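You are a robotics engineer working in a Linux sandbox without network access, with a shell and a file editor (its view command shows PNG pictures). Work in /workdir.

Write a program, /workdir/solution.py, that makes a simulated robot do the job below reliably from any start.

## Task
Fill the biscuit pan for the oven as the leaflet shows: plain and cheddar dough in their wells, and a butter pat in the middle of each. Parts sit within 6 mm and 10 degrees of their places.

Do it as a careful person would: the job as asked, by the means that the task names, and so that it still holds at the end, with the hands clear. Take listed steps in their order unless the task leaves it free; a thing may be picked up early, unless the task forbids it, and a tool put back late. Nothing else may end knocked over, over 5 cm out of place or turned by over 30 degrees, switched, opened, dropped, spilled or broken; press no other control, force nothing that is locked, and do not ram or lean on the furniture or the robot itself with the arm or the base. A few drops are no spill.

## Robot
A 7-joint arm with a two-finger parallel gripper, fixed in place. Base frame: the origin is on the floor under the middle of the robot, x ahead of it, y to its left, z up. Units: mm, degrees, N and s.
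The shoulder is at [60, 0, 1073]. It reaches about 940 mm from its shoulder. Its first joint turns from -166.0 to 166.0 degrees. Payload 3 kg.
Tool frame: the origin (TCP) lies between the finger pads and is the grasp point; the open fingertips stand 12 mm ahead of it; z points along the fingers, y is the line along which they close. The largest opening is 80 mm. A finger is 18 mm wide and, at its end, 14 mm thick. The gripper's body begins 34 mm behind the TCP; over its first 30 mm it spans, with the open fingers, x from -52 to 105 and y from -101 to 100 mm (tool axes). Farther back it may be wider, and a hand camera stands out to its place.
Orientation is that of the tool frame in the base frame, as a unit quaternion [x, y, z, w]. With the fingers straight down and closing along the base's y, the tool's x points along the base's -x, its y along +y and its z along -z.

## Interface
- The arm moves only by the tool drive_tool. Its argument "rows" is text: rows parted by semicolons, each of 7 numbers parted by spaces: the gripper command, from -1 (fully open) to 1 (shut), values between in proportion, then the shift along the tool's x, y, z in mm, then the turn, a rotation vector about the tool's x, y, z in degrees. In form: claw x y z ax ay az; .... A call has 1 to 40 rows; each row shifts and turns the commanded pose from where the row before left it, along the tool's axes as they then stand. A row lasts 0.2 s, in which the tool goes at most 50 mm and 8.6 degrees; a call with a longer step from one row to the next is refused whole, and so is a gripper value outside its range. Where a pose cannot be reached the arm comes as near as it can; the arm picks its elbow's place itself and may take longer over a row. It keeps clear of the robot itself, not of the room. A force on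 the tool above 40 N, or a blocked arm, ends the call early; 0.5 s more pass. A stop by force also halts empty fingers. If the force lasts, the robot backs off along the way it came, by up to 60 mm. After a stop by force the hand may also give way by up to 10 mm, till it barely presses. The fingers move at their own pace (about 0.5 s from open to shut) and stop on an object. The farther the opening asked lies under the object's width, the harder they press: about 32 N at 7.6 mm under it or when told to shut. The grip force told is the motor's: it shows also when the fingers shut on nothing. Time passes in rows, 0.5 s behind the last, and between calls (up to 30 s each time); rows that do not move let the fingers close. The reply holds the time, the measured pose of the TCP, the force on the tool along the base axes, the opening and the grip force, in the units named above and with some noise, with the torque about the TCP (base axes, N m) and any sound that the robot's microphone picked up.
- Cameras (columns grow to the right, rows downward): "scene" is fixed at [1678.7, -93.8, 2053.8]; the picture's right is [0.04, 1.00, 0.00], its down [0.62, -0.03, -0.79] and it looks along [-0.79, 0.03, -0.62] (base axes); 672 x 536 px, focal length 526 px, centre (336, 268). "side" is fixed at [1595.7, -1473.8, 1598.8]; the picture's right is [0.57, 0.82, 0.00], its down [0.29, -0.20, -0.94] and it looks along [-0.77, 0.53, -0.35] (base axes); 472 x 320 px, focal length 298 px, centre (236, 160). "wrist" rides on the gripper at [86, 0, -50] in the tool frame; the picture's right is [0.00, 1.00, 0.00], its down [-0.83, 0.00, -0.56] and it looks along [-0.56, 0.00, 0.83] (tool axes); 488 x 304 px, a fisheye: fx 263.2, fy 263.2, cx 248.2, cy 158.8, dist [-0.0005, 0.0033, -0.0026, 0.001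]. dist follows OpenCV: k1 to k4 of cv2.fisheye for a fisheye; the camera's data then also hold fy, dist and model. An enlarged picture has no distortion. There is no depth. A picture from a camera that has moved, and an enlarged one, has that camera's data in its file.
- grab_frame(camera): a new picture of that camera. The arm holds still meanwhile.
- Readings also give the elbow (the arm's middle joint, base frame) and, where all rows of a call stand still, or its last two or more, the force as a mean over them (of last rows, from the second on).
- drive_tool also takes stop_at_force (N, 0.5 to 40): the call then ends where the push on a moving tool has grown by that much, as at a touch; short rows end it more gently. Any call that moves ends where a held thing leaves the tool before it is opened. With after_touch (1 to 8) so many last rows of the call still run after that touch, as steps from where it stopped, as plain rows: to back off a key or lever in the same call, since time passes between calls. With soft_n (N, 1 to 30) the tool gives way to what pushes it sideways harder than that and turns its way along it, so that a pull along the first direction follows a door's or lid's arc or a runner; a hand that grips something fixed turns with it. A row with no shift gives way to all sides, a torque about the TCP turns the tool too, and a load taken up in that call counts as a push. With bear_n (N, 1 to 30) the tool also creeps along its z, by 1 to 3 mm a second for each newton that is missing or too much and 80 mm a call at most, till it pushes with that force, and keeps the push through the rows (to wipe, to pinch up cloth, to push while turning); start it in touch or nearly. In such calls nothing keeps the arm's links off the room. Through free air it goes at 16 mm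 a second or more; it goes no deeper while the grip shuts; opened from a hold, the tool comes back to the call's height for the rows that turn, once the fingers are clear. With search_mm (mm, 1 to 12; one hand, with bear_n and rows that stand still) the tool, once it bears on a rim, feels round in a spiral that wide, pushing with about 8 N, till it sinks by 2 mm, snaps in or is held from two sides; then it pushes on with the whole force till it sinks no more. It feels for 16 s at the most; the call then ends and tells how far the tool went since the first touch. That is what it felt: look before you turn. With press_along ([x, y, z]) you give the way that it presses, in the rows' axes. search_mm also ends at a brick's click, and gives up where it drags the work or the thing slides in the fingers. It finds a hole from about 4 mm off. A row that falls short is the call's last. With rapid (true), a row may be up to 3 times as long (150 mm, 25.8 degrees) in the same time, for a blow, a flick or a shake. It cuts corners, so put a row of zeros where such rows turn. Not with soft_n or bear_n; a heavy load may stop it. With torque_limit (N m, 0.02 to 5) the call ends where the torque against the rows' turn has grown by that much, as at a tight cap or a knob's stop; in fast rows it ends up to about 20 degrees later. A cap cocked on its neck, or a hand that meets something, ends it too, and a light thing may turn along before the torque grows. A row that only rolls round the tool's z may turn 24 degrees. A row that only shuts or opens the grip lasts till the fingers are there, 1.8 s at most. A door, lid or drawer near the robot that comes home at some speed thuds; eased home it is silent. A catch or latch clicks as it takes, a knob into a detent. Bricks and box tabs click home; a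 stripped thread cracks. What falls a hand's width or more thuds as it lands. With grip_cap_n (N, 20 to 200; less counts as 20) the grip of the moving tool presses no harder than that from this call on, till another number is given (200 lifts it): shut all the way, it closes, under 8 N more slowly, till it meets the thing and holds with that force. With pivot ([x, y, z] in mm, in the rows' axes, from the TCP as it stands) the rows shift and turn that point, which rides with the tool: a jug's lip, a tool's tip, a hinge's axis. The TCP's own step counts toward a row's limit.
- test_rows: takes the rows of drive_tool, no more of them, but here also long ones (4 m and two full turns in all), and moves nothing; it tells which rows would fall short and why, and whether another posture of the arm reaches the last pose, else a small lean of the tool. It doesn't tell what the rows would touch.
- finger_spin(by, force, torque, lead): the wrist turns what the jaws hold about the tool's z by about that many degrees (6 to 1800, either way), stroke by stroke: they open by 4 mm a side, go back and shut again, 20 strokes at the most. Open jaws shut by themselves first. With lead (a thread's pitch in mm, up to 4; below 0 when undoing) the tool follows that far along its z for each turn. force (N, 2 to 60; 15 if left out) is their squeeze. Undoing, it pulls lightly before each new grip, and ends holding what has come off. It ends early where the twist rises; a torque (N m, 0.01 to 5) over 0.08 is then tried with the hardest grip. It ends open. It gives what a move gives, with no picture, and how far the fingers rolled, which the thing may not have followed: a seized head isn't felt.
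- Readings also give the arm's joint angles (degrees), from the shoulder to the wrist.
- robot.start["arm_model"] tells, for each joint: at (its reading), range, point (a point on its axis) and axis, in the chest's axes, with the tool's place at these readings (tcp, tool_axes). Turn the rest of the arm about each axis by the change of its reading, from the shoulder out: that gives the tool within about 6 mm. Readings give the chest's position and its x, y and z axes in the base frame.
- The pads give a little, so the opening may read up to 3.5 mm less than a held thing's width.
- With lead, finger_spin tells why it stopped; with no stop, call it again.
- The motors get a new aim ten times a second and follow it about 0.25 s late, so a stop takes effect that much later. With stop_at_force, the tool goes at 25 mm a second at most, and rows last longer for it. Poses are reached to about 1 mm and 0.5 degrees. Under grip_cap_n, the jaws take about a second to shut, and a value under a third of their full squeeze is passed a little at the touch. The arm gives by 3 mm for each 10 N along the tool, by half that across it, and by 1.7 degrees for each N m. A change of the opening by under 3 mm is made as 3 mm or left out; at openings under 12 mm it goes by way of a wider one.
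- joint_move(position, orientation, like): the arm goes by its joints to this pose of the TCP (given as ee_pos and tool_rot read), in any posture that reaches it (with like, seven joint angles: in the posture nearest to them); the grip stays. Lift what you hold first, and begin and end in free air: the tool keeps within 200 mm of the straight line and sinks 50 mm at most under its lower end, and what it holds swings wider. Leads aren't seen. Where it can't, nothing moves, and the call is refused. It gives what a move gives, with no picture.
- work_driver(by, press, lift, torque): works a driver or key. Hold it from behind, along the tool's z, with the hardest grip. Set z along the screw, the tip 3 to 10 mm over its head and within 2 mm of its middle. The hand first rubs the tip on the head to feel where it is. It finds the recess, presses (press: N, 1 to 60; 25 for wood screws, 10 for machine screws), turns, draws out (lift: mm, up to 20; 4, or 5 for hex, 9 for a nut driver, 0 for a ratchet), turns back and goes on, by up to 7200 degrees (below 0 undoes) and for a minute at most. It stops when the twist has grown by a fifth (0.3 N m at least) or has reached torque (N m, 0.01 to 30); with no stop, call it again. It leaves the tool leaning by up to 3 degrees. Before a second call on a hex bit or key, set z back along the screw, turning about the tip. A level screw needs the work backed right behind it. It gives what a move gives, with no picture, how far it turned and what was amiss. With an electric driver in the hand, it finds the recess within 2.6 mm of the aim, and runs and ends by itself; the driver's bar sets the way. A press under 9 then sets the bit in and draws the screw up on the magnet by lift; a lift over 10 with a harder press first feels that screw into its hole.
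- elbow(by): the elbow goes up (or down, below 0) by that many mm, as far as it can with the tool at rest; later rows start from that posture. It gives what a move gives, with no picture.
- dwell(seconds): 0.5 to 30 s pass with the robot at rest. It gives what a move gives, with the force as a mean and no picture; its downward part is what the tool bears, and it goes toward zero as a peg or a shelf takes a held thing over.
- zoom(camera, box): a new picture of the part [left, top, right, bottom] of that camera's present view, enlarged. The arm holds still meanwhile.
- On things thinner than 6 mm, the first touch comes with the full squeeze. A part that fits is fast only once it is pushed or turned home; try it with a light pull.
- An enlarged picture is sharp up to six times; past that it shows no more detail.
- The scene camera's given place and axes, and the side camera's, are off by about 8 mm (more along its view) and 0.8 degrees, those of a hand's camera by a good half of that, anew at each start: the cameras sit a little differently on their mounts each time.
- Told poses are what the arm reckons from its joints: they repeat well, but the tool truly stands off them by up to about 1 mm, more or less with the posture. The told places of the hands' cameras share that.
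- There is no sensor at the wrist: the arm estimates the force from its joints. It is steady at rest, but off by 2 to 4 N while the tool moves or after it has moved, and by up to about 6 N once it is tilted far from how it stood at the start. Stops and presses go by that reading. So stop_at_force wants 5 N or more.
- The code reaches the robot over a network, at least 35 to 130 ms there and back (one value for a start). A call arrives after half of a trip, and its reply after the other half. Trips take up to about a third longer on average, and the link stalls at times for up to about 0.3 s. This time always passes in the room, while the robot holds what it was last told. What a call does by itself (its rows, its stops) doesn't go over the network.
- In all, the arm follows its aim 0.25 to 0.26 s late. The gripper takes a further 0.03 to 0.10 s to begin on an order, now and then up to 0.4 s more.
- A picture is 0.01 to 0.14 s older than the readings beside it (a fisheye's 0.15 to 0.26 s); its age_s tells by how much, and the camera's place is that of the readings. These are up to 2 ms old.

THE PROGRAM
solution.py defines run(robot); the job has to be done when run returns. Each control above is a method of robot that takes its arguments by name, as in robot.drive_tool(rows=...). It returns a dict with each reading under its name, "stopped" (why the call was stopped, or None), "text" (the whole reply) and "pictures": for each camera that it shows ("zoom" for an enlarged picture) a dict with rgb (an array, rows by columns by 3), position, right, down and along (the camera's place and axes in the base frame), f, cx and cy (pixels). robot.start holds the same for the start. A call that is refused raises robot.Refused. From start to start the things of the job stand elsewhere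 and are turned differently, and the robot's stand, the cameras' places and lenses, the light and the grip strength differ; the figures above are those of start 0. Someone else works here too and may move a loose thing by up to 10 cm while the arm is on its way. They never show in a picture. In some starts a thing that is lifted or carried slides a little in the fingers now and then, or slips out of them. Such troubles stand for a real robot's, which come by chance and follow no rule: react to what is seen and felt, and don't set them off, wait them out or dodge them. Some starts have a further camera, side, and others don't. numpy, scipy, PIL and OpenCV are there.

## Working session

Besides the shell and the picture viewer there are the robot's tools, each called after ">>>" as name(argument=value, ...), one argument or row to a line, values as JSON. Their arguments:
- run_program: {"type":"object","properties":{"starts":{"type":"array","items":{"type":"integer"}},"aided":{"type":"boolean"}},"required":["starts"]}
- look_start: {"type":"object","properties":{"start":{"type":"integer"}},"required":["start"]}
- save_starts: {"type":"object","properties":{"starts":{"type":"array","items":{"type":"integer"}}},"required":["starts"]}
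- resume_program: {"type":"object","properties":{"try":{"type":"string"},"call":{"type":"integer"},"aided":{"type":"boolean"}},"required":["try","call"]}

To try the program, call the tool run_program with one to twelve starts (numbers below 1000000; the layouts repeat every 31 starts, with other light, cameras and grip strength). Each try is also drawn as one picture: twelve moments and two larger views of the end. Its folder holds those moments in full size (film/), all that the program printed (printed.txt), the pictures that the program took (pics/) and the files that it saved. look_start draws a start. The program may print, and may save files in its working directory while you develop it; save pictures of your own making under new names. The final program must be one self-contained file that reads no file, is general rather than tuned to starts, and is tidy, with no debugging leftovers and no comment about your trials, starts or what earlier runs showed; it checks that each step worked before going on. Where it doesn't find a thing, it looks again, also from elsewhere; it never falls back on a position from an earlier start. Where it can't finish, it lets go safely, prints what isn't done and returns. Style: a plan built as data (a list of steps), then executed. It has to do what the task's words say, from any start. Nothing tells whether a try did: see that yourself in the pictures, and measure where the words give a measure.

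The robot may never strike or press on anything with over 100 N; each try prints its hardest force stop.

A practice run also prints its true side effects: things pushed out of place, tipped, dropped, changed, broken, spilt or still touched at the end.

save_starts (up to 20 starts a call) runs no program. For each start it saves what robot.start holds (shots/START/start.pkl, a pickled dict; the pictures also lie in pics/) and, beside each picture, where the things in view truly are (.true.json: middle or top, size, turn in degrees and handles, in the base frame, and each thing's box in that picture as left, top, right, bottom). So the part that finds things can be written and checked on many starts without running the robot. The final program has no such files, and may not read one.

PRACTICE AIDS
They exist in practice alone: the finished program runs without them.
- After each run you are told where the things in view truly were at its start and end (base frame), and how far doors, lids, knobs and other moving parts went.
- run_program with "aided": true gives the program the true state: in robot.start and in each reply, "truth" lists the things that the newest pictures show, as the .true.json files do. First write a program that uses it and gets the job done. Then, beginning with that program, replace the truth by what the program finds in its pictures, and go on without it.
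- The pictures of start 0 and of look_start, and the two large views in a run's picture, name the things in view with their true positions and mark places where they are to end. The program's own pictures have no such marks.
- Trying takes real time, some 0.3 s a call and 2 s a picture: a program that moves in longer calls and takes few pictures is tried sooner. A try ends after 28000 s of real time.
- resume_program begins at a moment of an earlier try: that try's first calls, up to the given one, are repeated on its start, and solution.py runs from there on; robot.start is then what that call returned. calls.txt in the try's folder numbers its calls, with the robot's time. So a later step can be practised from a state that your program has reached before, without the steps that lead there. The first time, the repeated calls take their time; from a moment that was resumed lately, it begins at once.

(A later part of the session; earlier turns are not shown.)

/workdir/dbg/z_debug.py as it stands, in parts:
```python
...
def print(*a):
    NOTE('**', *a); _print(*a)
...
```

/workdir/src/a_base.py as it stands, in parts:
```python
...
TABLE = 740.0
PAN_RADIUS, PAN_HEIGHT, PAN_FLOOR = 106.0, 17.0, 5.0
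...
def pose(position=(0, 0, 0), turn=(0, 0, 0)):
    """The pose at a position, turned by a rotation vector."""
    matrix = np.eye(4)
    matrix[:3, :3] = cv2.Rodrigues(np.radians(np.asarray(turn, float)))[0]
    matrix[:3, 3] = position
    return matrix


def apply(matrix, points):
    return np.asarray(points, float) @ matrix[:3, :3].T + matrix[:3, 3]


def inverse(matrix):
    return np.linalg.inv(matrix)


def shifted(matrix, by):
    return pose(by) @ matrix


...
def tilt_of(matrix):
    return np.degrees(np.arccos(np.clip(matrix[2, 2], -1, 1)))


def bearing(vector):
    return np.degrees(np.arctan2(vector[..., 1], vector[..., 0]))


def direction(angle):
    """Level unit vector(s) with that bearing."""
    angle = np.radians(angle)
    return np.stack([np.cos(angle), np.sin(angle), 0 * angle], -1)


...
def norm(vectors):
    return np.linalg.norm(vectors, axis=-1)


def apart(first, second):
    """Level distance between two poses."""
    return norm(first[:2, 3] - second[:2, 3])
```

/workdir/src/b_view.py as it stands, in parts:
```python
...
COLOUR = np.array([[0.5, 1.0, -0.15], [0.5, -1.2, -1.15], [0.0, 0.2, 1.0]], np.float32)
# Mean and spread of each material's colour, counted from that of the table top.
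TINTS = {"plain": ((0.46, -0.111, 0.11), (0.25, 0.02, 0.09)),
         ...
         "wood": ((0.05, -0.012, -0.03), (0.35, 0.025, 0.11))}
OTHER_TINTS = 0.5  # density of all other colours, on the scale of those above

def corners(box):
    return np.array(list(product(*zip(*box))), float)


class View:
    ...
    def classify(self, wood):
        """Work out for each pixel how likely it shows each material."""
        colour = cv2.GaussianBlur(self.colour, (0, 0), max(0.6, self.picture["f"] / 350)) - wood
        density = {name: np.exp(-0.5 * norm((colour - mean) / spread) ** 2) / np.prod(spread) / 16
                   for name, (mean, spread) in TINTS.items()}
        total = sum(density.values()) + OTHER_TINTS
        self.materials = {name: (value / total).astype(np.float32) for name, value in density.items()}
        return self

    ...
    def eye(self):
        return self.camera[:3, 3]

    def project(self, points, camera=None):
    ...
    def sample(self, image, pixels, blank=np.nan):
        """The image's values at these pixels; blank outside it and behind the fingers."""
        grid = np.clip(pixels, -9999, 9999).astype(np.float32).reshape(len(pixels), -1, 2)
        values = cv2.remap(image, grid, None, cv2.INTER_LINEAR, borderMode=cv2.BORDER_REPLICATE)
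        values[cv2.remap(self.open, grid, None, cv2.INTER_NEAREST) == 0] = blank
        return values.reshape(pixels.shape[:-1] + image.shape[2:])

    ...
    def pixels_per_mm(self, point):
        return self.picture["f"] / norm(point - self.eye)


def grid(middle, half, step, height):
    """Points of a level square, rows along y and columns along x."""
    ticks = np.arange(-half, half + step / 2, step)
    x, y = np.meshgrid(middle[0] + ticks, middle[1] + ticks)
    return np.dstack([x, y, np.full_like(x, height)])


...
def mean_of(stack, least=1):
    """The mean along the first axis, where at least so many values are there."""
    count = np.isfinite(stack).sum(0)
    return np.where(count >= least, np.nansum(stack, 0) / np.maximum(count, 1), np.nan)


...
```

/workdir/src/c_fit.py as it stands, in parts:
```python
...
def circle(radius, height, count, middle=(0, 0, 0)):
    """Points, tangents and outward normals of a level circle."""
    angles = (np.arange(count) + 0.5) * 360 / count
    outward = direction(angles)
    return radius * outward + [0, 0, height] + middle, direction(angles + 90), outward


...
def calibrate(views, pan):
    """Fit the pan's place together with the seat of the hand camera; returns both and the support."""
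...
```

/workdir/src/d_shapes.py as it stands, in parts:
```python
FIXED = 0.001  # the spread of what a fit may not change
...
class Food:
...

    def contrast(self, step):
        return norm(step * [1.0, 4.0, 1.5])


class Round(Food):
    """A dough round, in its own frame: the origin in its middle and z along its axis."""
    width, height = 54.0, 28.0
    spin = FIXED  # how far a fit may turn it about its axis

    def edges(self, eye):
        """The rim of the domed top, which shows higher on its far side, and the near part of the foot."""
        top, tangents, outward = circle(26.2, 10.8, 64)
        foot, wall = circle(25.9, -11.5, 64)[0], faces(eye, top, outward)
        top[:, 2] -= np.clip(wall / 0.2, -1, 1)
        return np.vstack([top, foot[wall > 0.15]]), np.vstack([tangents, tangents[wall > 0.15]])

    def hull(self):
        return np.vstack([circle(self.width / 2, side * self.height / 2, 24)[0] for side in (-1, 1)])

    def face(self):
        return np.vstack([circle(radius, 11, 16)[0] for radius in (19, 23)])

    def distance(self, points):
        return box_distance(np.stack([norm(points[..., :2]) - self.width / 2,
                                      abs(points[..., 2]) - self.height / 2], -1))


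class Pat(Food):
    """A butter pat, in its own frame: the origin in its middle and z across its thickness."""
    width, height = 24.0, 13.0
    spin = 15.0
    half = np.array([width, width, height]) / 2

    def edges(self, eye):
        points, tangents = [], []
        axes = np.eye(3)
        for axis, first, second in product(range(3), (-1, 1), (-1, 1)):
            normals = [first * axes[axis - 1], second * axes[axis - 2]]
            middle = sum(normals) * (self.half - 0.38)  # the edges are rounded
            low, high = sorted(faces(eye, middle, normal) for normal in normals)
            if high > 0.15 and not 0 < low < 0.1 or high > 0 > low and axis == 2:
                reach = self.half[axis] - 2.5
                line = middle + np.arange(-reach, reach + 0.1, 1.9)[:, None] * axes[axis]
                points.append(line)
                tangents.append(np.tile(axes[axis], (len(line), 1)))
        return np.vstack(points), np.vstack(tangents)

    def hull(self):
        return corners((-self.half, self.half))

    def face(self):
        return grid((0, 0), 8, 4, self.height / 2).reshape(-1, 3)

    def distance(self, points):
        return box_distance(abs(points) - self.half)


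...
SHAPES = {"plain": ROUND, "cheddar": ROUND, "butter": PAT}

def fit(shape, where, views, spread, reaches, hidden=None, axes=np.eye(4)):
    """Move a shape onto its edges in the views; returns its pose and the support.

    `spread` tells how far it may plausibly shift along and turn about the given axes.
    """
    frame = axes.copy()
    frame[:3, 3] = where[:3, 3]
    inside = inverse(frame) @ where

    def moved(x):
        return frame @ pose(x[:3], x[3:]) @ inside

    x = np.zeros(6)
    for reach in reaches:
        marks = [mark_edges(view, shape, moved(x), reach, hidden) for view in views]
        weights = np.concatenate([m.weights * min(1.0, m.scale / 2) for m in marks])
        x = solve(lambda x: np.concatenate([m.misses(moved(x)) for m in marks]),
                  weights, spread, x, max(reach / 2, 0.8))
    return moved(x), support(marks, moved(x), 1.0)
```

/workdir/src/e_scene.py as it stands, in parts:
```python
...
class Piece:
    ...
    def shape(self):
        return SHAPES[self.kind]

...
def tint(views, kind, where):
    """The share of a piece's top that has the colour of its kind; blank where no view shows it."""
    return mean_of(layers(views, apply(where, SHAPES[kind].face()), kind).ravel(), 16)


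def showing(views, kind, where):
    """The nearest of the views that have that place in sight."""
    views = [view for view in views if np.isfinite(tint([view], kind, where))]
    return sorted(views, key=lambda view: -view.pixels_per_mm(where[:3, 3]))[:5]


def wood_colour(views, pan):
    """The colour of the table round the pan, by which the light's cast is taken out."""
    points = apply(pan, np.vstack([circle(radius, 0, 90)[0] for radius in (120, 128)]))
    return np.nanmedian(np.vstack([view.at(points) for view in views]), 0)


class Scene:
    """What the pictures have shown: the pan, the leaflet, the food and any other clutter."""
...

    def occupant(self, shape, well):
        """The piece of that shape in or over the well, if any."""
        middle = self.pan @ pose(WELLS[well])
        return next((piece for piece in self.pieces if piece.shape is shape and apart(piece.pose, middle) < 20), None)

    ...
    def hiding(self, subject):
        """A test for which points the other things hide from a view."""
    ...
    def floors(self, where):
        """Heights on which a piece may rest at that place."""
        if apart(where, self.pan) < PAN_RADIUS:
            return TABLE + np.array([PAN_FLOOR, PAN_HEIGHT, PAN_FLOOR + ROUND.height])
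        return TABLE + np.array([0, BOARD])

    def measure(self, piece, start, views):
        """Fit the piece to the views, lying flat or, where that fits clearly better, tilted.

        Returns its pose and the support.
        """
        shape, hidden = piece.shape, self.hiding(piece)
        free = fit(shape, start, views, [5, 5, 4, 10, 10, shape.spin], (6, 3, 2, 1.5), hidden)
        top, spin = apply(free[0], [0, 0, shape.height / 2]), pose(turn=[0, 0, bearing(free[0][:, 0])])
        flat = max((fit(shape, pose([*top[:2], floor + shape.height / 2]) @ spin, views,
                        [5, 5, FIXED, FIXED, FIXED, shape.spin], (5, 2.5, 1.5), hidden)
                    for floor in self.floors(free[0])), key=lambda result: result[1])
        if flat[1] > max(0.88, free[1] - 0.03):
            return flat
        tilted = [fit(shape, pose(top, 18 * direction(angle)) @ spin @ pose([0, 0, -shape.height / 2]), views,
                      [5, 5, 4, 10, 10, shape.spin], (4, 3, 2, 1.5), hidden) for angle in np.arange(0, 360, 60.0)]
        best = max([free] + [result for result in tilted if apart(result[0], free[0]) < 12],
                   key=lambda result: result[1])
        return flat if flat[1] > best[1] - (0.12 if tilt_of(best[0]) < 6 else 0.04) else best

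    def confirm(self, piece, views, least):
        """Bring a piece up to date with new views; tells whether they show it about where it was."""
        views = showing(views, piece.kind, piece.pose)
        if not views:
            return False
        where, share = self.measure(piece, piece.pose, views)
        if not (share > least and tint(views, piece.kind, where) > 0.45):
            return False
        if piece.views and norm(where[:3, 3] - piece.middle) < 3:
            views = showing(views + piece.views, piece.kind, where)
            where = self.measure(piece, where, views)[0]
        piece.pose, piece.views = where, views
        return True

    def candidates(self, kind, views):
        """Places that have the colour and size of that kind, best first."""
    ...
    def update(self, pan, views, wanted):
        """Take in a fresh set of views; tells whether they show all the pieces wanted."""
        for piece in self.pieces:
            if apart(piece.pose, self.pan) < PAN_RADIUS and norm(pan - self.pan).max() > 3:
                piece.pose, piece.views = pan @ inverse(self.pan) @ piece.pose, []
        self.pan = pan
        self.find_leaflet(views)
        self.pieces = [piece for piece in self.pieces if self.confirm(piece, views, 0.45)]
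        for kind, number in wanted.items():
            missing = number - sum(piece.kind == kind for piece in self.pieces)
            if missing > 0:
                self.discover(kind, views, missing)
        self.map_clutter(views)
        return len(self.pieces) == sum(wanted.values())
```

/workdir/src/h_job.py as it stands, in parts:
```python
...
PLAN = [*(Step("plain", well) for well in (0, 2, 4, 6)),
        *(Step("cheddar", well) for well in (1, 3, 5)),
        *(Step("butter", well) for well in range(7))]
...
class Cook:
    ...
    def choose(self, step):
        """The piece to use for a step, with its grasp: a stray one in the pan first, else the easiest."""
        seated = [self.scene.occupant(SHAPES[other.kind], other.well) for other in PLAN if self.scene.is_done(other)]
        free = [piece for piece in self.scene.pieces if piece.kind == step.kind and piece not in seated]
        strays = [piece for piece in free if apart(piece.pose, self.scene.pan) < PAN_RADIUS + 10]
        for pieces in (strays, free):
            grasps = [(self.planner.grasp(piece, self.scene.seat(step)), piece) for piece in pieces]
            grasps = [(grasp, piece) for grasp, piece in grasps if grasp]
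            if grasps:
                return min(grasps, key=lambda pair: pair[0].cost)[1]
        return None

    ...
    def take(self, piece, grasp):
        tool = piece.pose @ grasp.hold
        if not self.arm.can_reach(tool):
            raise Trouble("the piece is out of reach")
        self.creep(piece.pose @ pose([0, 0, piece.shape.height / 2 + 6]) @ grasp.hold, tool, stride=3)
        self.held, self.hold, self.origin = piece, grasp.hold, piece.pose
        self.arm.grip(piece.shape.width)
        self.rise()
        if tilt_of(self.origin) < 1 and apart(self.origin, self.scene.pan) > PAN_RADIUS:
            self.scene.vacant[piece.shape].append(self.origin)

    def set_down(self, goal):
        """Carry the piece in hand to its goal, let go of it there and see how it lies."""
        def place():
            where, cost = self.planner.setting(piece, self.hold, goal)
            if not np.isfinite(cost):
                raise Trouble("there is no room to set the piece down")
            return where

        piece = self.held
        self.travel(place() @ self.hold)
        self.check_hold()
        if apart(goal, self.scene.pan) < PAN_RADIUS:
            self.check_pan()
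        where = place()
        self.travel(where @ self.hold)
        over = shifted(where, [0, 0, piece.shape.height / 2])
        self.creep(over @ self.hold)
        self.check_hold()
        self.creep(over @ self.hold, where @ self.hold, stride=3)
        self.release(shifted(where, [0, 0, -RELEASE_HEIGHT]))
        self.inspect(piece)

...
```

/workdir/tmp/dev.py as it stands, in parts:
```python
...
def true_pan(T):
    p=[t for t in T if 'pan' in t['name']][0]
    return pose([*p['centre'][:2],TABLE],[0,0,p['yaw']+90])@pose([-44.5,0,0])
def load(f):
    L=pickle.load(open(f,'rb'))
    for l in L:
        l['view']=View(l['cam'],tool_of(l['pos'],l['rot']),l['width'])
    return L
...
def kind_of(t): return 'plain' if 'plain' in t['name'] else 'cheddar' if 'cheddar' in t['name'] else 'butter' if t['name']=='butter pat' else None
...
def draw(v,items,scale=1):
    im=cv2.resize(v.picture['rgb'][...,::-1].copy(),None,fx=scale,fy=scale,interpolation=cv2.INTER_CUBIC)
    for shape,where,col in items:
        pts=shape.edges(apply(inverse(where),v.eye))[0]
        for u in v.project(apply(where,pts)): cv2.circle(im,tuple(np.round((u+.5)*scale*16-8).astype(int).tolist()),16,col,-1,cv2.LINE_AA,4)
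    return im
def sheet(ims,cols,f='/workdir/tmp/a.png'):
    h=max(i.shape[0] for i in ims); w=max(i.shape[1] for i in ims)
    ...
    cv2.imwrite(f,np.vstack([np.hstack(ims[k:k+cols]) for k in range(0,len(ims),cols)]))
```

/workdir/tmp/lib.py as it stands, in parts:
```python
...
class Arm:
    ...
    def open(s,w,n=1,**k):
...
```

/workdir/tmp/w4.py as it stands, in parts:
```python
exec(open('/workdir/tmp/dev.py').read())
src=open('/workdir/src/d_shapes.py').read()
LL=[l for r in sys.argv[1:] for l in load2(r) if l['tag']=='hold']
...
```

View /workdir/tmp/a.png

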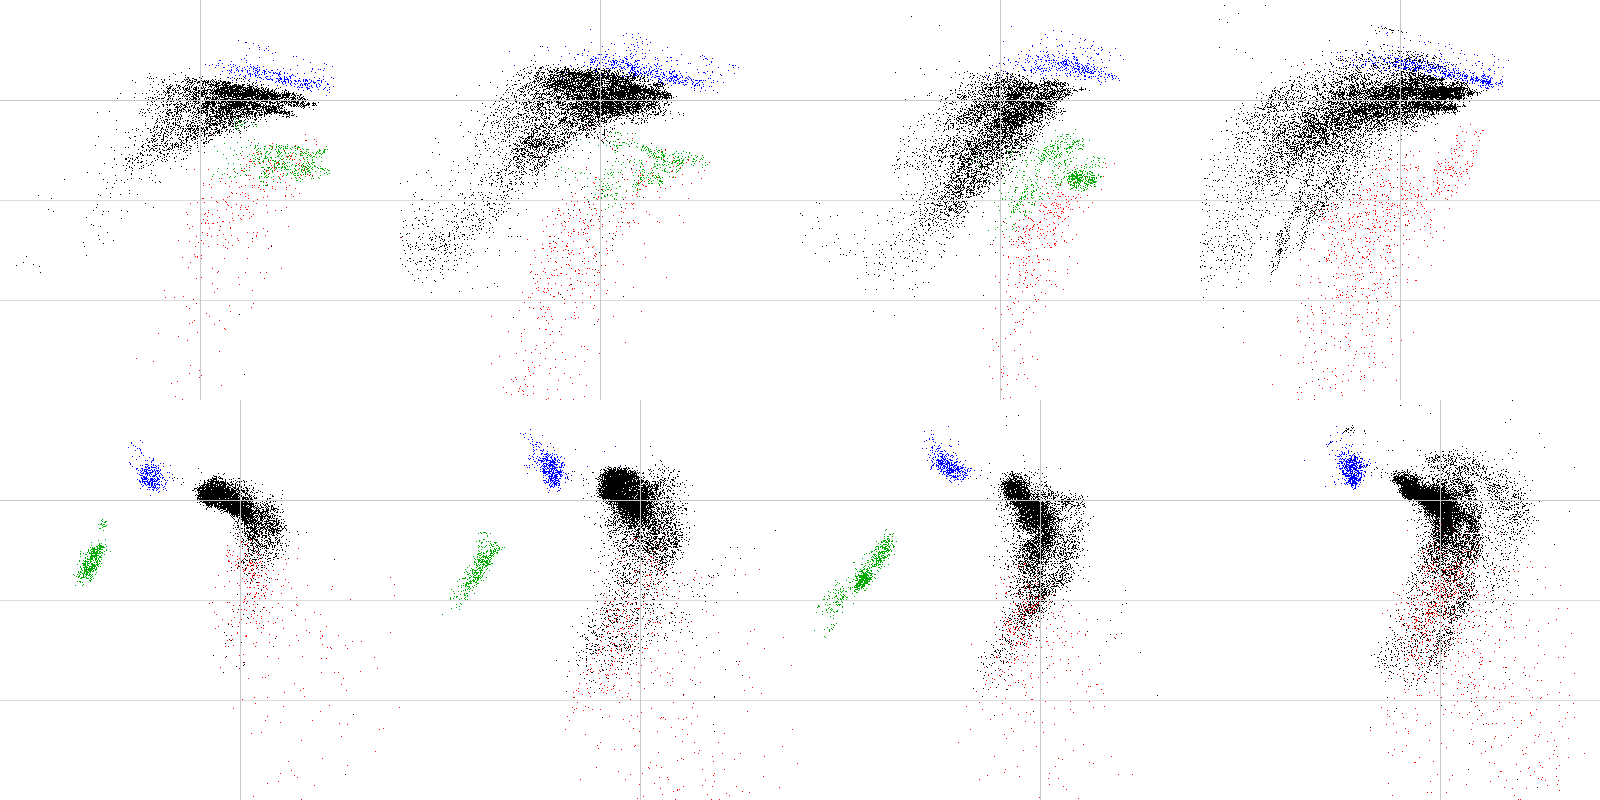

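```bash
cd /workdir && python3 - <<'E'
import re
def sub(f,a,b):
    s=open(f).read(); assert s.count(a)==1,(f,a,s.count(a)); open(f,'w').write(s.replace(a,b))
s=open('src/b_view.py').read()
i=s.index('# Mean and spread'); j=s.index('OTHER_TINTS =')
s=s[:i]+'''# Mean and spread of each material's colours, in the light and in shade, counted from that of the table top.
TINTS = {"plain": [((0.46, -0.111, 0.11), (0.25, 0.02, 0.09)), ((0.05, -0.115, 0.18), (0.2, 0.02, 0.08))],
         "cheddar": [((0.31, 0.045, -0.55), (0.22, 0.055, 0.22)), ((-0.03, 0.025, -0.98), (0.18, 0.07, 0.28))],
         "butter": [((0.41, -0.192, -0.26), (0.3, 0.025, 0.14)), ((0.1, -0.245, -0.48), (0.18, 0.025, 0.11))],
         "wood": [((0.05, -0.012, -0.03), (0.35, 0.025, 0.11)), ((-0.22, 0.015, -0.33), (0.17, 0.025, 0.15)),
                  ((-0.6, -0.005, -0.65), (0.2, 0.03, 0.2))]}
'''+s[j:]
open('src/b_view.py','w').write(s)
sub('src/b_view.py','''        density = {name: np.exp(-0.5 * norm((colour - mean) / spread) ** 2) / np.prod(spread) / 16
                   for name, (mean, spread) in TINTS.items()}
''','''        density = {name: sum(np.exp(-0.5 * norm((colour - mean) / spread) ** 2) / np.prod(spread) / 16
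                             for mean, spread in tints) for name, tints in TINTS.items()}
''')
sub('src/d_shapes.py','''    def contrast(self, step):
        return norm(step * [1.0, 4.0, 1.5])
''','''    def contrast(self, step):
        return norm(step * [1.0, 4.0, 1.5])

    def bottom(self, where):
        """The height of its lowest point."""
        return apply(where, self.hull(self.rounding))[:, 2].min() - self.rounding
''')
sub('src/d_shapes.py','width, height = 54.0, 28.0','width, height, rounding = 54.0, 28.0, 4.0')
sub('src/d_shapes.py','width, height = 24.0, 13.0','width, height, rounding = 24.0, 13.0, 1.3')
sub('src/d_shapes.py','''    def hull(self):
        return np.vstack([circle(self.width / 2, side * self.height / 2, 24)[0] for side in (-1, 1)])''','''    def hull(self, inset=0.0):
        return np.vstack([circle(self.width / 2 - inset, side * (self.height / 2 - inset), 24)[0] for side in (-1, 1)])''')
sub('src/d_shapes.py','''    def hull(self):
        return corners((-self.half, self.half))''','''    def hull(self, inset=0.0):
        return corners((inset - self.half, self.half - inset))''')
sub('src/d_shapes.py','hidden=None, axes=np.eye(4)):','hidden=None, axes=np.eye(4), floor=None):')
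sub('src/d_shapes.py','''about the given axes.
''','''about the given axes.
    With a floor, it stays resting on that height.
''')
sub('src/d_shapes.py','''        return frame @ pose(x[:3], x[3:]) @ inside
''','''        place = frame @ pose(x[:3], x[3:]) @ inside
        return place if floor is None else shifted(place, [0, 0, floor - shape.bottom(place)])
''')
sub('src/e_scene.py','''        tilted = [fit(shape, pose(top, 18 * direction(angle)) @ spin @ pose([0, 0, -shape.height / 2]), views,
                      [5, 5, 4, 10, 10, shape.spin], (4, 3, 2, 1.5), hidden) for angle in np.arange(0, 360, 60.0)]
        best = max([free] + [result for result in tilted if apart(result[0], free[0]) < 12],
                   key=lambda result: result[1])
''','''        starts = [free[0], *(pose(top, 16 * way) @ spin @ pose([0, 0, -shape.height / 2])
                             for way in direction(np.arange(0, 360, 60.0)))]
        floor = None if self.in_pan(free[0]) else TABLE
        tilted = [fit(shape, start, views, [5, 5, 4, 10, 10, shape.spin], (4, 3, 2, 1.5), hidden, floor=floor)
                  for start in starts]
        best = max(tilted, key=lambda result: result[1] * (apart(result[0], free[0]) < 12))
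''')
sub('src/e_scene.py','''        if apart(where, self.pan) < PAN_RADIUS:
            return TABLE''','''        if self.in_pan(where):
            return TABLE''')
sub('src/e_scene.py','''    def occupant(self''','''    def in_pan(self, where):
        return apart(where, self.pan) < PAN_RADIUS + 10

    def occupant(self''')
sub('src/e_scene.py','if apart(piece.pose, self.pan) < PAN_RADIUS and norm','if self.in_pan(piece.pose) and norm')
sub('src/e_scene.py','if piece.views and norm(where[:3, 3] - piece.middle) < 3:','if piece.views and apart(where, piece.pose) < 4:')
sub('src/h_job.py','if apart(piece.pose, self.scene.pan) < PAN_RADIUS + 10]','if self.scene.in_pan(piece.pose)]')
sub('src/h_job.py','and apart(self.origin, self.scene.pan) > PAN_RADIUS:','and not self.scene.in_pan(self.origin):')
sub('src/h_job.py','if apart(goal, self.scene.pan) < PAN_RADIUS:','if self.scene.in_pan(goal):')
E
ls tmp/*.py | tr '\n' ' '; python3 -c "
import glob;print(len(glob.glob('/workdir/runs/01[456]_*/log.pkl')))"; nproc; cat tmp/v1.py | head -40
```

```text
tmp/dev.py tmp/g.py tmp/lib.py tmp/m.py tmp/t.py tmp/t1.py tmp/t2.py tmp/t3.py tmp/t4.py tmp/t5.py tmp/t6.py tmp/t7.py tmp/t8.py tmp/u1.py tmp/u2.py tmp/v1.py tmp/w1.py tmp/w2.py tmp/w3.py tmp/w4.py tmp/w5.py tmp/w6.py tmp/x1.py tmp/x2.py tmp/x3.py 8
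2
exec(open('/workdir/tmp/dev.py').read())
class R: pass
def lean_of(h): return round(np.degrees(np.arctan2(-h[0,2]*0+norm(h[:2,2]),-h[2,2])))
for i in map(int,sys.argv[1:] or range(31)):
    s,T=shot(i); r=R(); r.start=s; A=Arm(r); S=Scene(); S.pan=true_pan(T); S.cluttered=lambda p:np.zeros(p.shape[:-1])
    lf=[t for t in T if t['name']=='leaflet']
    S.leaflet=pose([*lf[0]['centre'][:2],TABLE],[0,0,lf[0]['yaw']+90])@pose([-96.5,0,0]) if lf else S.pan@pose([285,-100,0])
    for t in T:
        if kind_of(t):
            c=np.array(t['centre'],float); loc=apply(inverse(S.pan),c); mid=np.array([20,-210,0]) if kind_of(t)!='butter' else np.array([120,190,0])
            d=loc-mid; d=np.array([np.sign(d[0]),0,0]) if abs(d[0])>70 else np.array([0,np.sign(d[1]),0])
            ax=S.pan[:3,:3]@np.cross([0,0,1],d)
            S.pieces.append(Piece(kind_of(t),pose(c,ax*t['tilt'])@pose(turn=[0,0,t['yaw']])))
    P=Planner(A,S); free=list(S.pieces); out=[]; t0=time.time()
    for k,w in [('plain',w) for w in (0,2,4,6)]+[('cheddar',w) for w in (1,3,5)]+[('butter',w) for w in range(7)]:
        seat=shifted(S.well(w),[0,0,19 if k!='butter' else 39.5]); c=[p for p in free if p.kind==k]
        if not c: continue
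        for rep in range(3):
            op=P.options(c[0],seat); G=[(P.grasp(p,op),p) for p in c]; G=[g for g in G if g[0]]
            if not G: out.append(f'{k[0]}{w}:NONE'); break
            g,p=min(G,key=lambda g:g[0].cost); pl,pc=P.setting(p,g.hold,g.goal)
            t1=p.pose@g.hold; t2=pl@g.hold
            c1=S.food_clearance(apply(t1,hand_points(g.opening)),p).min(); c2=S.food_clearance(apply(t2,hand_points(p.shape.width+5)),p).min()
            l=S.leaflet_clearance(apply(t1,hand_points(g.opening))).min()
            phi=lambda t:round(A.unwound_yaw(t)-bearing(t[:3,3]-A.shoulder))
            if lean_of(g.hold)>12 or min(c1,c2+1.5)<4.5 or l<25: out.append(f'{k[0]}{w}: lean{lean_of(g.hold)} c{min(c1,99):.0f}/{min(c2,99):.1f} r{A.spare_reach(t1):.0f} l{l:.0f} phi{phi(t1)}/{phi(t2)}|')
            if tilt_of(p.pose)<1: S.vacant[p.shape].append(p.pose)
            p.pose=g.goal
            if g.goal is seat: free.remove(p); break
    print(i,round(time.time()-t0),*out)
```

```bash
cd /workdir && cat > tmp/y1.py <<'E'
exec(open('/workdir/tmp/dev.py').read())
from multiprocessing import Pool
def surveys(f):
    L=load(f)
    if 'extra' not in L[0]: return [[l for l in L if l['tag'][0]=='v']]
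    out=[];cur=[]
    for l in L:
        if l['tag']=='survey': cur.append(l)
        elif cur: out.append(cur); cur=[]
    if cur: out.append(cur)
    return out
def truth_of(G):
    T={}
    for l in G:
        for t in l['truth'] or []:
            T[(t['name'],tuple(t['centre']))]=t
    return list(T.values())
def one(f):
    out=[]
    SS=surveys(f)
    for G in ([SS[0],SS[-1]] if len(SS)>1 and 'all' in sys.argv else SS[:1]):
        G=G[-12:] if 'extra' in G[0] else G
        T=truth_of(G); V=[l['view'] for l in G]
        if not T: continue
        t0=time.time()
        W,M,sup=calibrate(V,true_pan(T)); wood=wood_colour(V,W); V=[v.classify(wood) for v in V]
        S=Scene(); S.update(W,V,Counter(s.kind for s in PLAN)); bad=[]
        for p in S.pieces:
            TT=[t for t in T if kind_of(t)==p.kind]; t=min(TT,key=lambda t:norm(p.middle-t['centre'])); e=p.middle-t['centre']
            if norm(e)>3 or abs(tilt_of(p.pose)-t['tilt'])>5: bad.append(f"{p.kind[0]}{e.round(0)} {tilt_of(p.pose):.0f}/{t['tilt']}")
        lf=[t for t in T if t['name']=='leaflet']; le=None
        if lf and S.leaflet is not None:
            tl=pose([*lf[0]['centre'][:2],TABLE],[0,0,lf[0]['yaw']+90])@pose([-96.5,0,0]); d=inverse(tl)@S.leaflet; le=(d[:2,3].round(),round(bearing(d[:,0]),1))
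        out.append(f"{f.split('/')[-2]} n{len(S.pieces)} ntilt{sum(t['tilt']>5 for t in T if kind_of(t))} {time.time()-t0:.0f}s leaf {le} {bad}")
    return '\n'.join(out)
F=[f for a in sys.argv[1:] if a!='all' for f in sorted(glob.glob(f'/workdir/runs/{a}*/log.pkl'))]
with Pool(2) as P:
    for r in P.imap(one,F): print(r,flush=True)
E
OMP_NUM_THREADS=1 python3 tmp/y1.py 01[456] 02[23]
```

```text
014_start31 n13 ntilt1 14s leaf None []
015_start33 n12 ntilt3 13s leaf None []
016_start37 n14 ntilt1 14s leaf None ['p[-5.  7.  1.] 0/17', 'c[-3.  0. -0.] 0/0', 'b[-3.  0.  1.] 0/0']
016_start40 n14 ntilt0 14s leaf None []
016_start41 n13 ntilt3 12s leaf None ['b[ 1.  1. -3.] 12/24']
016_start42 n13 ntilt2 11s leaf None ['c[ 0.  0. -2.] 15/0']
016_start44 n12 ntilt1 14s leaf None []
016_start45 n13 ntilt1 16s leaf None []
022_start1 n14 ntilt0 25s leaf None []
023_start10 n13 ntilt3 22s leaf (array([3., 0.]), np.float64(0.4)) []
023_start13 n13 ntilt1 24s leaf None []
023_start2 n14 ntilt3 29s leaf None ['c[-3.  2.  2.] 0/14']
```

```bash
cd /workdir && for r in 023_start10 023_start13; do grep -m2 survey runs/$r/notes.txt; done; python3 - <<'E'
s=open('/workdir/tmp/y1.py').read()
s=s.replace("        lf=[t for t in T if t['name']=='leaflet']","""        for t in T:
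            if kind_of(t) and not any(norm(p.middle-t['centre'])<12 for p in S.pieces) and not any('MISS' in b and str(apply(inverse(W),t['centre']).round(-1)) in b for b in bad):
                w=pose(t['centre']); vs=showing(V,kind_of(t),w)
                bad.append(f"MISS {kind_of(t)} {apply(inverse(W),t['centre']).round(-1)} tilt {t['tilt']} views {len(vs)} tint {tint(vs,kind_of(t),w) if vs else 0:.2f} cand {[round(norm(c-t['centre'])) for c in S.candidates(kind_of(t),V) if norm(c-t['centre'])<30]}")
        lf=[t for t in T if t['name']=='leaflet']""").replace("G=G[-12:] if 'extra' in G[0] else G","G=G[:12] if 'extra' in G[0] else G")
open('/workdir/tmp/y1.py','w').write(s)
E
OMP_NUM_THREADS=1 python3 tmp/y1.py 01[456] 02[23]
```

```text
** survey 25 pan [519.9 359.6] 89.9 n 14 leaflet [304. -72.]
** survey 444 pan [519.8 359.8] 89.9 n 14 leaflet [304. -72.]
** survey 25 pan [515.7 -76.8] 45.0 n 14 leaflet [312.  -6.]
** survey 81 pan [515.8 -76.8] 44.9 n 14 leaflet [312. -66.]
014_start31 n13 ntilt1 17s leaf None ['MISS cheddar [ 190. -190.   20.] tilt 17 views 2 tint 0.83 cand [9]']
015_start33 n12 ntilt3 18s leaf None ['MISS plain [-160. -160.   20.] tilt 13 views 1 tint 0.95 cand [13]', 'MISS cheddar [-160. -270.   20.] tilt 14 views 1 tint 0.54 cand []']
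016_start37 n14 ntilt1 14s leaf None ['p[-5.  7.  1.] 0/17', 'c[-3.  0. -0.] 0/0', 'b[-3.  0.  1.] 0/0']
016_start40 n14 ntilt0 17s leaf None []
016_start41 n13 ntilt3 12s leaf None ['b[ 1.  1. -3.] 12/24', 'MISS cheddar [ 210. -220.   20.] tilt 15 views 1 tint 0.77 cand []']
016_start42 n13 ntilt2 12s leaf None ['c[ 0.  0. -2.] 15/0', 'MISS cheddar [ 220. -250.   20.] tilt 13 views 1 tint 0.82 cand []']
016_start44 n12 ntilt1 16s leaf None ['MISS cheddar [ 230. -240.   10.] tilt 0 views 1 tint 0.76 cand []', 'MISS cheddar [  40. -350.   20.] tilt 17 views 2 tint 0.81 cand [11]']
016_start45 n13 ntilt1 14s leaf None ['MISS plain [-150. -270.   20.] tilt 17 views 1 tint 0.96 cand [19]']
022_start1 n14 ntilt0 21s leaf None []
023_start10 n13 ntilt3 22s leaf (array([3., 0.]), np.float64(0.4)) ['MISS cheddar [ 210. -220.   20.] tilt 15 views 4 tint 0.74 cand [9]']
023_start13 n13 ntilt1 19s leaf None ['MISS cheddar [  40. -350.   20.] tilt 17 views 5 tint 0.92 cand [9]']
023_start2 n14 ntilt3 21s leaf None ['c[-3.  2.  2.] 0/14']
```

```bash
cd /workdir && cat > tmp/y2.py <<'E'
exec(open('/workdir/tmp/y1.py').read().split('def one')[0])
ims=[]
for arg in sys.argv[1:]:
    r,kind,x,y=arg.split(':')
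    G=surveys(f'/workdir/runs/{r}/log.pkl')[0][:12]; T=truth_of(G); V=[l['view'] for l in G]
    W,M,sup=calibrate(V,true_pan(T)); wood=wood_colour(V,W); V=[v.classify(wood) for v in V]
    S=Scene(); S.pan=W
    t=min([t for t in T if kind_of(t)==kind],key=lambda t:norm(apply(W,[float(x),float(y),20])-t['centre']))
    c=min(S.candidates(kind,V),key=lambda c:norm(c-t['centre'])); print(t['centre'],t['tilt'],c)
    p=Piece(kind,pose(c),showing(V,kind,pose(c)))
    of=fit
    def fit(*a,**k):
        r=of(*a,**k); print('  ',k.get('floor'),r[0][:3,3],round(tilt_of(r[0])),round(r[1],2)); return r
    w,sh=S.measure(p,p.pose,p.views); fit=of
    print(w[:3,3],tilt_of(w),sh,tint(p.views,kind,w))
    for v in p.views:
        im=draw(v,[(p.shape,w,(255,0,0))],4); u=(v.project(w[:3,3])*4).astype(int)
        im=cv2.copyMakeBorder(im,200,200,200,200,0); ims.append(im[u[1]+30:u[1]+370,u[0]+30:u[0]+370])
    ims+=[ims[0]*0]*(-len(ims)%5)
sheet(ims,5)
E
python3 tmp/y2.py 023_start10:cheddar:210:-220 023_start13:cheddar:40:-350 023_start2:cheddar:-160:-270
```

```text
[739.0, 574.0, 760.0] 15 [742.52 572.01 752.  ]
   None [743.98 572.32 753.42] 5 0.39
   None [745.26 571.86 754.  ] 0 0.3
   None [745.03 570.21 761.5 ] 0 0.29
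   740.0 [743.08 571.67 755.88] 5 0.35
   740.0 [740.53 575.28 761.05] 19 0.37
   740.0 [740.89 574.34 759.56] 15 0.36
   740.0 [741.82 571.41 759.63] 15 0.39
   740.0 [741.37 566.35 760.98] 19 0.41
   740.0 [747.59 567.39 761.81] 22 0.33
   740.0 [747.21 571.95 759.59] 15 0.29
[741.37 566.35 760.98] 19.142934687546198 0.40613628692700643 0.8351576924324036
[790.0, -293.0, 760.0] 17 [ 786.44 -292.68  752.  ]
   None [ 785.81 -289.89  751.96] 8 0.46
   None [ 783.96 -289.72  754.  ] 0 0.42
   None [ 784.68 -292.29  761.5 ] 0 0.39
   740.0 [ 785.57 -289.1   758.17] 11 0.37
   740.0 [ 783.14 -286.86  760.2 ] 17 0.36
   740.0 [ 780.56 -288.25  760.95] 19 0.41
   740.0 [ 780.56 -293.71  760.33] 17 0.35
   740.0 [ 783.04 -293.22  760.08] 16 0.4
   740.0 [ 787.56 -292.68  759.18] 14 0.38
   740.0 [ 787.02 -289.82  759.66] 15 0.38
[ 783.96 -289.72  754.  ] 0.0 0.41875758536890506 0.9393788213315217
[787.0, 200.0, 759.0] 14 [780.45 201.74 752.  ]
   None [785.05 203.31 748.25] 13 0.3
   None [784.39 200.68 754.  ] 0 0.38
   None [784.3  202.45 761.5 ] 0 0.5
   740.0 [785.17 201.77 758.91] 13 0.46
   740.0 [782.52 202.14 758.77] 13 0.38
   740.0 [782.63 201.23 758.46] 12 0.47
   740.0 [782.42 199.72 759.22] 14 0.45
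   740.0 [783.29 199.22 759.05] 13 0.38
   740.0 [787.62 200.62 759.14] 14 0.46
   740.0 [787.06 200.49 758.26] 11 0.5
[784.3  202.45 761.5 ] 0.0 0.5049254655695545 0.5336444438004694
```

View /workdir/tmp/a.png

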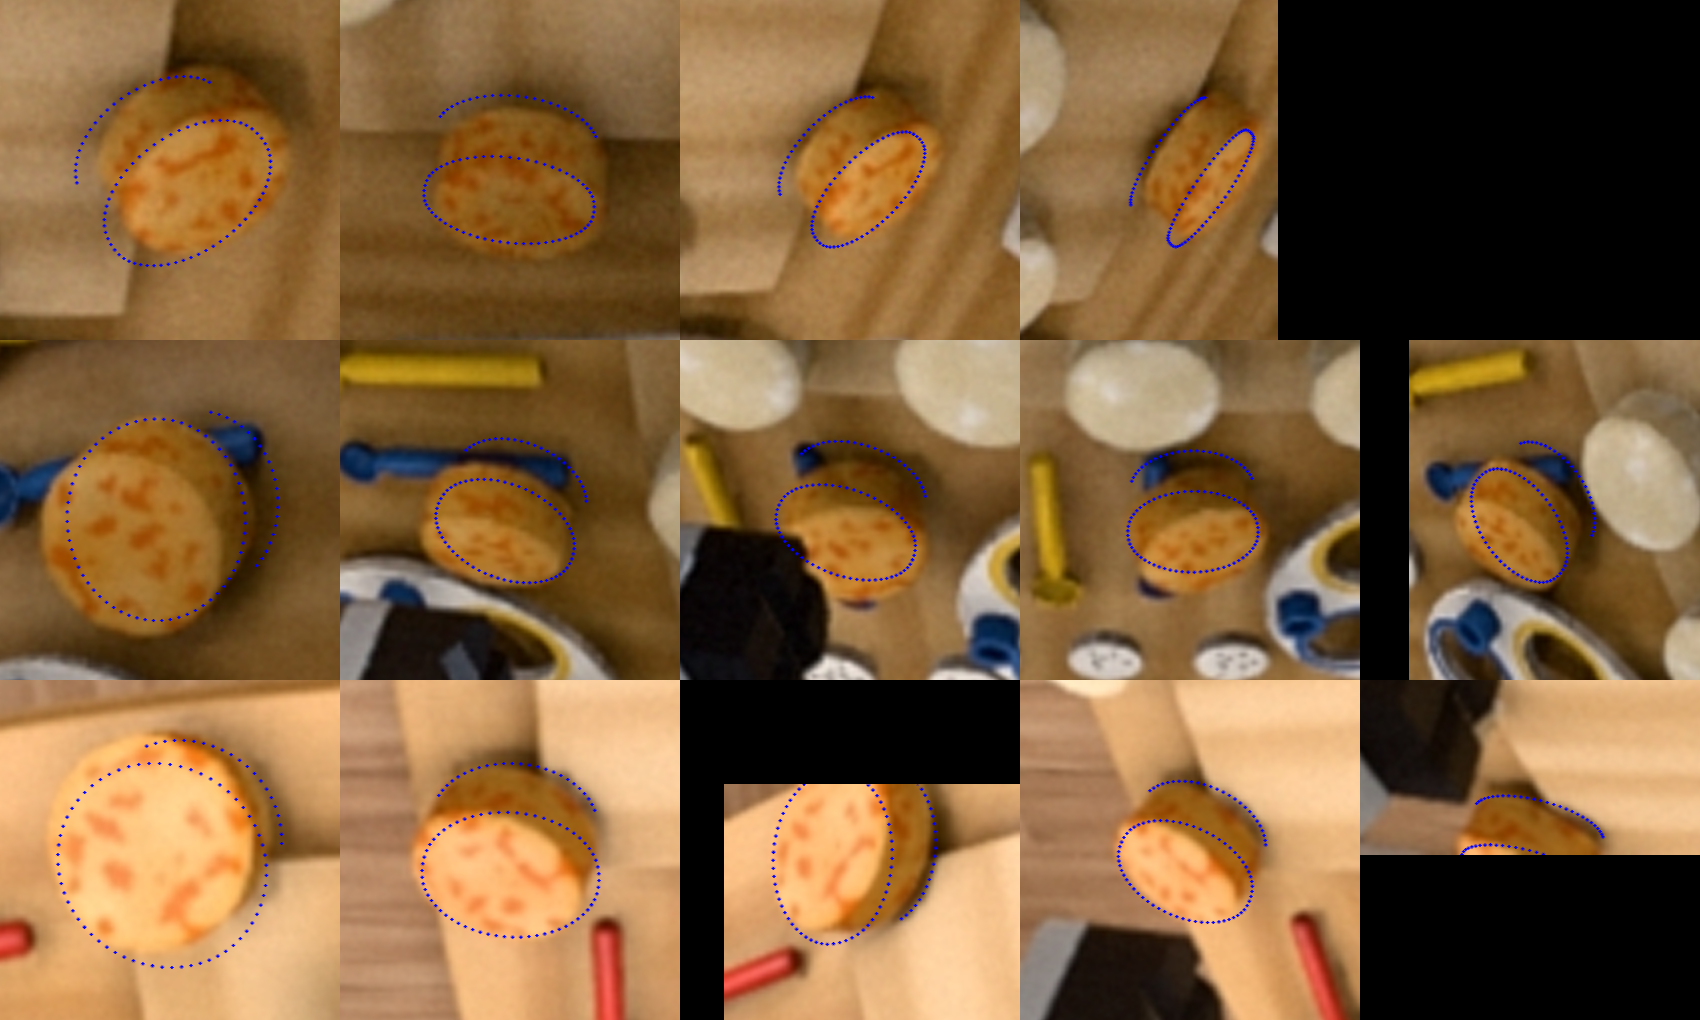

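```bash
cd /workdir && python3 - <<'E'
s=open('src/d_shapes.py').read()
s=s.rstrip('\n')+'''


def slide(kind, where, views, span):
    """Slide a piece to where its outline best parts its kind's colour from the rest.

    Returns the pose and how well it does so, from 0 to 1.
    """
    shifts, steps = grid((0, 0), span, 1.5, 0).reshape(-1, 3), []
    for view in views:
        hull = cv2.convexHull(view.project(apply(where, SHAPES[kind].hull(1.0))).astype(np.float32))[:, 0]
        lengths = np.cumsum(norm(hull - np.roll(hull, 1, 0)))
        outline = np.column_stack([np.interp(np.arange(40) / 40 * lengths[-1], lengths, part, period=lengths[-1])
                                   for part in hull.T])
        outward = outline - outline.mean(0)
        outward *= 2.5 * view.pixels_per_mm(where[:3, 3]) / norm(outward)[:, None]
        outlines = outline + (view.project(where[:3, 3] + shifts) - view.project(where[:3, 3]))[:, None]
        inside, outside = (view.sample(view.materials[kind], outlines + side * outward) for side in (-1, 1))
        steps.append((inside - outside).T)
    scores = np.nan_to_num(mean_of(np.vstack(steps), 12))
    return shifted(where, shifts[scores.argmax()]), scores.max()


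'''
open('src/d_shapes.py','w').write(s)
s=open('src/e_scene.py').read()
i=s.index('    def measure('); j=s.index('    def confirm(')
s=s[:i]+'''    def measure(self, piece, start, views):
        """Fit the piece to the views, lying flat or, where that fits clearly better, tilted.

        Returns its pose and how well it fits, from 0 to 1.
        """
        kind, shape, hidden = piece.kind, piece.shape, self.hiding(piece)
        floors = [floor for floor in self.floors(start) if abs(floor - shape.bottom(start)) < 15]

        def resting(tilt, floor):
            where = pose(start[:3, 3], tilt) @ pose(turn=[0, 0, bearing(start[:, 0])])
            return slide(kind, shifted(where, [0, 0, floor - shape.bottom(where)]), views, 12)

        def refined(where, freedom, floor=None):
            where, share = fit(shape, where, views, [5, 5, *freedom, shape.spin], (3, 2, 1.5), hidden, floor=floor)
            return where, (share + slide(kind, where, views, 0)[1]) / 2

        flat = best_of(refined(resting((0, 0, 0), floor)[0], [FIXED] * 3) for floor in floors)
        floors, pin = (floors, None) if self.in_pan(start) else ([TABLE], TABLE)
        guesses = sorted((resting(16 * way, floor) for way in direction(np.arange(0, 360, 45.0)) for floor in floors),
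                         key=lambda guess: -guess[1])
        tilted = best_of(refined(where, [4, 10, 10], pin) for where in [start, *(guess[0] for guess in guesses[:2])])
        return flat if flat[1] > tilted[1] - (0.08 if tilt_of(tilted[0]) < 6 else 0.03) else tilted

'''+s[j:]
open('src/e_scene.py','w').write(s)
s=open('src/a_base.py').read()
s=s.rstrip('\n')+'''


def best_of(results):
    """Of pairs of a pose and its score, the best."""
    return max(results, key=lambda result: result[1], default=(np.eye(4), 0.0))


'''
open('src/a_base.py','w').write(s)
E
sed -i 's/^    of=fit$/    of=fit; os_=slide/' tmp/y2.py; python3 tmp/y2.py 023_start10:cheddar:210:-220 023_start13:cheddar:40:-350 023_start2:cheddar:-160:-270
```

```text
[739.0, 574.0, 760.0] 15 [742.52 572.01 752.  ]
   None [740.94 574.1  754.  ] 0 0.37
   None [737.03 572.71 761.5 ] 0 0.49
   740.0 [741.96 571.72 755.14] 3 0.38
   740.0 [738.19 572.83 759.97] 16 0.56
   740.0 [738.52 573.5  760.77] 19 0.45
[738.19 572.83 759.97] 16.081430040220813 0.5136131381853444 0.8451220393180847
[790.0, -293.0, 760.0] 17 [ 786.44 -292.68  752.  ]
   None [ 792.27 -294.19  754.  ] 0 0.39
   None [ 789.82 -291.88  761.5 ] 0 0.44
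   740.0 [ 784.7  -290.81  754.61] 2 0.35
   740.0 [ 789.24 -292.31  760.51] 18 0.54
   740.0 [ 788.9  -291.91  760.19] 17 0.82
[ 788.9  -291.91  760.19] 16.836896118113614 0.6986023980055016 0.9495444442286636
[787.0, 200.0, 759.0] 14 [780.45 201.74 752.  ]
   None [790.86 201.36 754.  ] 0 0.44
   None [788.61 198.45 761.5 ] 0 0.39
   740.0 [782.58 201.45 754.67] 2 0.36
   740.0 [787.77 199.5  760.31] 17 0.52
   740.0 [788.02 199.46 761.54] 21 0.37
[787.77 199.5  760.31] 17.18294694850847 0.5151103112005418 0.5040864286751583
```

```bash
cd /workdir && cat > tmp/y3.py <<'E'
exec(open('/workdir/tmp/y1.py').read().split('def one')[0])
def one(f):
    G=surveys(f)[0][:12]; T=truth_of(G); V=[l['view'] for l in G]
    W,M,sup=calibrate(V,true_pan(T)); wood=wood_colour(V,W); V=[v.classify(wood) for v in V]
    S=Scene(); rec=[]; om=S.measure
    def m(p,st,vs):
        w,sh=om(p,st,vs); TT=[t for t in T if kind_of(t)==p.kind]; t=min(TT,key=lambda t:norm(w[:3,3]-t['centre']))
        rec.append((p.kind,norm(w[:3,3]-t['centre']),sh,tint(vs,p.kind,w),slide(p.kind,w,vs,0)[1],tilt_of(w),t['tilt'],len(vs),apply(inverse(W),w[:3,3]))); return w,sh
    S.measure=m; t0=time.process_time(); S.update(W,V,Counter(s.kind for s in PLAN))
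    out=f"{f.split('/')[-2]} n{len(S.pieces)} cpu {time.process_time()-t0:.0f}"
    for k in SHAPES:
        good=[r for r in rec if r[0]==k and r[1]<10]; bad=[r for r in rec if r[0]==k and r[1]>=10]
        out+=f"\n  {k} good {[round(r[2],2) for r in good]} tint min {min(r[3] for r in good):.2f} | false {[(round(r[2],2),round(r[3],2)) for r in bad if r[2]>0.3]}".replace('np.float64','').replace('np.float32','')
        out+=''.join(f" !err {r[1]:.0f} tilt {r[5]:.0f}/{r[6]} v{r[7]}" for r in good if r[1]>3 or abs(r[5]-r[6])>5)
    return out
F=[f for a in sys.argv[1:] for f in sorted(glob.glob(f'/workdir/runs/{a}*/log.pkl'))]
with Pool(2) as P:
    for r in P.imap(one,F): print(r.replace('(0.','(.').replace('), (',' ').replace('((','('),flush=True)
E
OMP_NUM_THREADS=1 python3 tmp/y3.py 01[456] 02[23]
```

```text
014_start31 n14 cpu 9
  plain good [(.78 .73 .83 .77)] tint min 0.99 | false []
  cheddar good [(.66 .67 .66)] tint min 0.90 | false []
  butter good [(.79 .75 .75 .81 .79 .85 .88)] tint min 0.95 | false []multiprocessing.pool.RemoteTraceback: 
"""
Traceback (most recent call last):
  File "/workdir/tmp/y3.py", line 13, in one
    out+=f"\n  {k} good {[round(r[2],2) for r in good]} tint min {min(r[3] for r in good):.2f} | false {[(round(r[2],2),round(r[3],2)) for r in bad if r[2]>0.3]}".replace('np.float64','').replace('np.float32','')
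                                                                                                                        ~~~~~^^^^^^^^
TypeError: type numpy.ndarray doesn't define __round__ method
"""

The above exception was the direct cause of the following exception:

Traceback (most recent call last):
  File "/workdir/tmp/y3.py", line 18, in <module>
    for r in P.imap(one,F): print(r.replace('(0.','(.').replace('), (',' ').replace('((','('),flush=True)
             ~~~~~~^^^^^^^
TypeError: type numpy.ndarray doesn't define __round__ method
```

```bash
cd /workdir && sed -i 's/,sh,tint(vs,p.kind,w),/,float(sh),float(tint(vs,p.kind,w)),/; s/min(r\[3\] for r in good)/min([r[3] for r in good]+[9])/' tmp/y3.py && OMP_NUM_THREADS=1 python3 tmp/y3.py 01[456] 02[23]
```

```text
014_start31 n14 cpu 8
  plain good [0.78, 0.73, 0.83, 0.77] tint min 0.99 | false []
  cheddar good [0.66, 0.67, 0.66] tint min 0.90 | false []
  butter good [0.79, 0.75, 0.75, 0.81, 0.79, 0.85, 0.88] tint min 0.95 | false []
015_start33 n13 cpu 8
  plain good [0.81, 0.76, 0.69, 0.67] tint min 1.00 | false [(.3, 0.72 .31, 0.7)]
  cheddar good [0.6, 0.54] tint min 0.55 | false []
  butter good [0.9, 0.83, 0.82, 0.9, 0.79, 0.86, 0.84] tint min 0.96 | false []
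016_start37 n14 cpu 8
  plain good [0.8, 0.7, 0.76, 0.75] tint min 0.99 | false [] !err 3 tilt 18/17 v2
  cheddar good [0.68, 0.7, 0.45] tint min 0.78 | false [] !err 4 tilt 0/0 v2
  butter good [0.86, 0.84, 0.81, 0.73, 0.73, 0.7, 0.78] tint min 0.98 | false [] !err 3 tilt 0/0 v2 !err 3 tilt 0/0 v5
016_start40 n14 cpu 9
  plain good [0.73, 0.86, 0.82, 0.8] tint min 0.99 | false [(.31, 0.64)]
  cheddar good [0.72, 0.63, 0.73] tint min 0.89 | false []
  butter good [0.82, 0.92, 0.83, 0.79, 0.84, 0.83, 0.88] tint min 0.97 | false []
016_start41 n13 cpu 8
  plain good [0.73, 0.57, 0.71, 0.82] tint min 0.98 | false []
  cheddar good [0.68, 0.7] tint min 0.93 | false []
  butter good [0.68, 0.79, 0.86, 0.93, 0.84, 0.86, 0.87] tint min 0.97 | false []
016_start42 n13 cpu 7
  plain good [0.71, 0.78, 0.66, 0.76] tint min 0.95 | false []
  cheddar good [0.73, 0.65] tint min 0.93 | false []
  butter good [0.78, 0.77, 0.83, 0.87, 0.57, 0.88, 0.73] tint min 0.84 | false []
016_start44 n13 cpu 8
  plain good [0.86, 0.8, 0.85, 0.79] tint min 0.99 | false [(.31, 0.99)]
  cheddar good [0.61, 0.68] tint min 0.90 | false []
  butter good [0.72, 0.88, 0.77, 0.84, 0.83, 0.65, 0.81] tint min 0.97 | false []
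016_start45 n13 cpu 8
  plain good [0.78, 0.81, 0.69, 0.39] tint min 0.87 | false [] !err 9 tilt 0/17 v2
  cheddar good [0.72, 0.74, 0.63] tint min 0.87 | false []
  butter good [0.81, 0.89, 0.9, 0.79, 0.87, 0.81, 0.77] tint min 0.97 | false []
022_start1 n14 cpu 11
  plain good [0.79, 0.78, 0.82, 0.87] tint min 0.99 | false [(.3, 0.91)]
  cheddar good [0.75, 0.73, 0.62] tint min 0.88 | false []
  butter good [0.92, 0.87, 0.82, 0.79, 0.85, 0.84, 0.93] tint min 0.97 | false []
023_start10 n14 cpu 11
  plain good [0.8, 0.87, 0.86, 0.73] tint min 0.99 | false [(.33, 0.91)]
  cheddar good [0.69, 0.66, 0.51] tint min 0.85 | false []
  butter good [0.89, 0.88, 0.81, 0.87, 0.8, 0.9, 0.91] tint min 0.98 | false []
023_start13 n14 cpu 12
  plain good [0.95, 0.86, 0.84, 0.86] tint min 0.99 | false [(.3, 0.44)]
  cheddar good [0.7, 0.6, 0.78] tint min 0.93 | false []
  butter good [0.87, 0.64, 0.84, 0.81, 0.84, 0.84, 0.71] tint min 0.84 | false []
023_start2 n14 cpu 12
  plain good [0.69, 0.69, 0.66, 0.48] tint min 0.66 | false [] !err 3 tilt 5/13 v4
  cheddar good [0.65, 0.63, 0.52] tint min 0.50 | false []
  butter good [0.94, 0.94, 0.8, 0.84, 0.91, 0.75, 0.86] tint min 0.96 | false []
```

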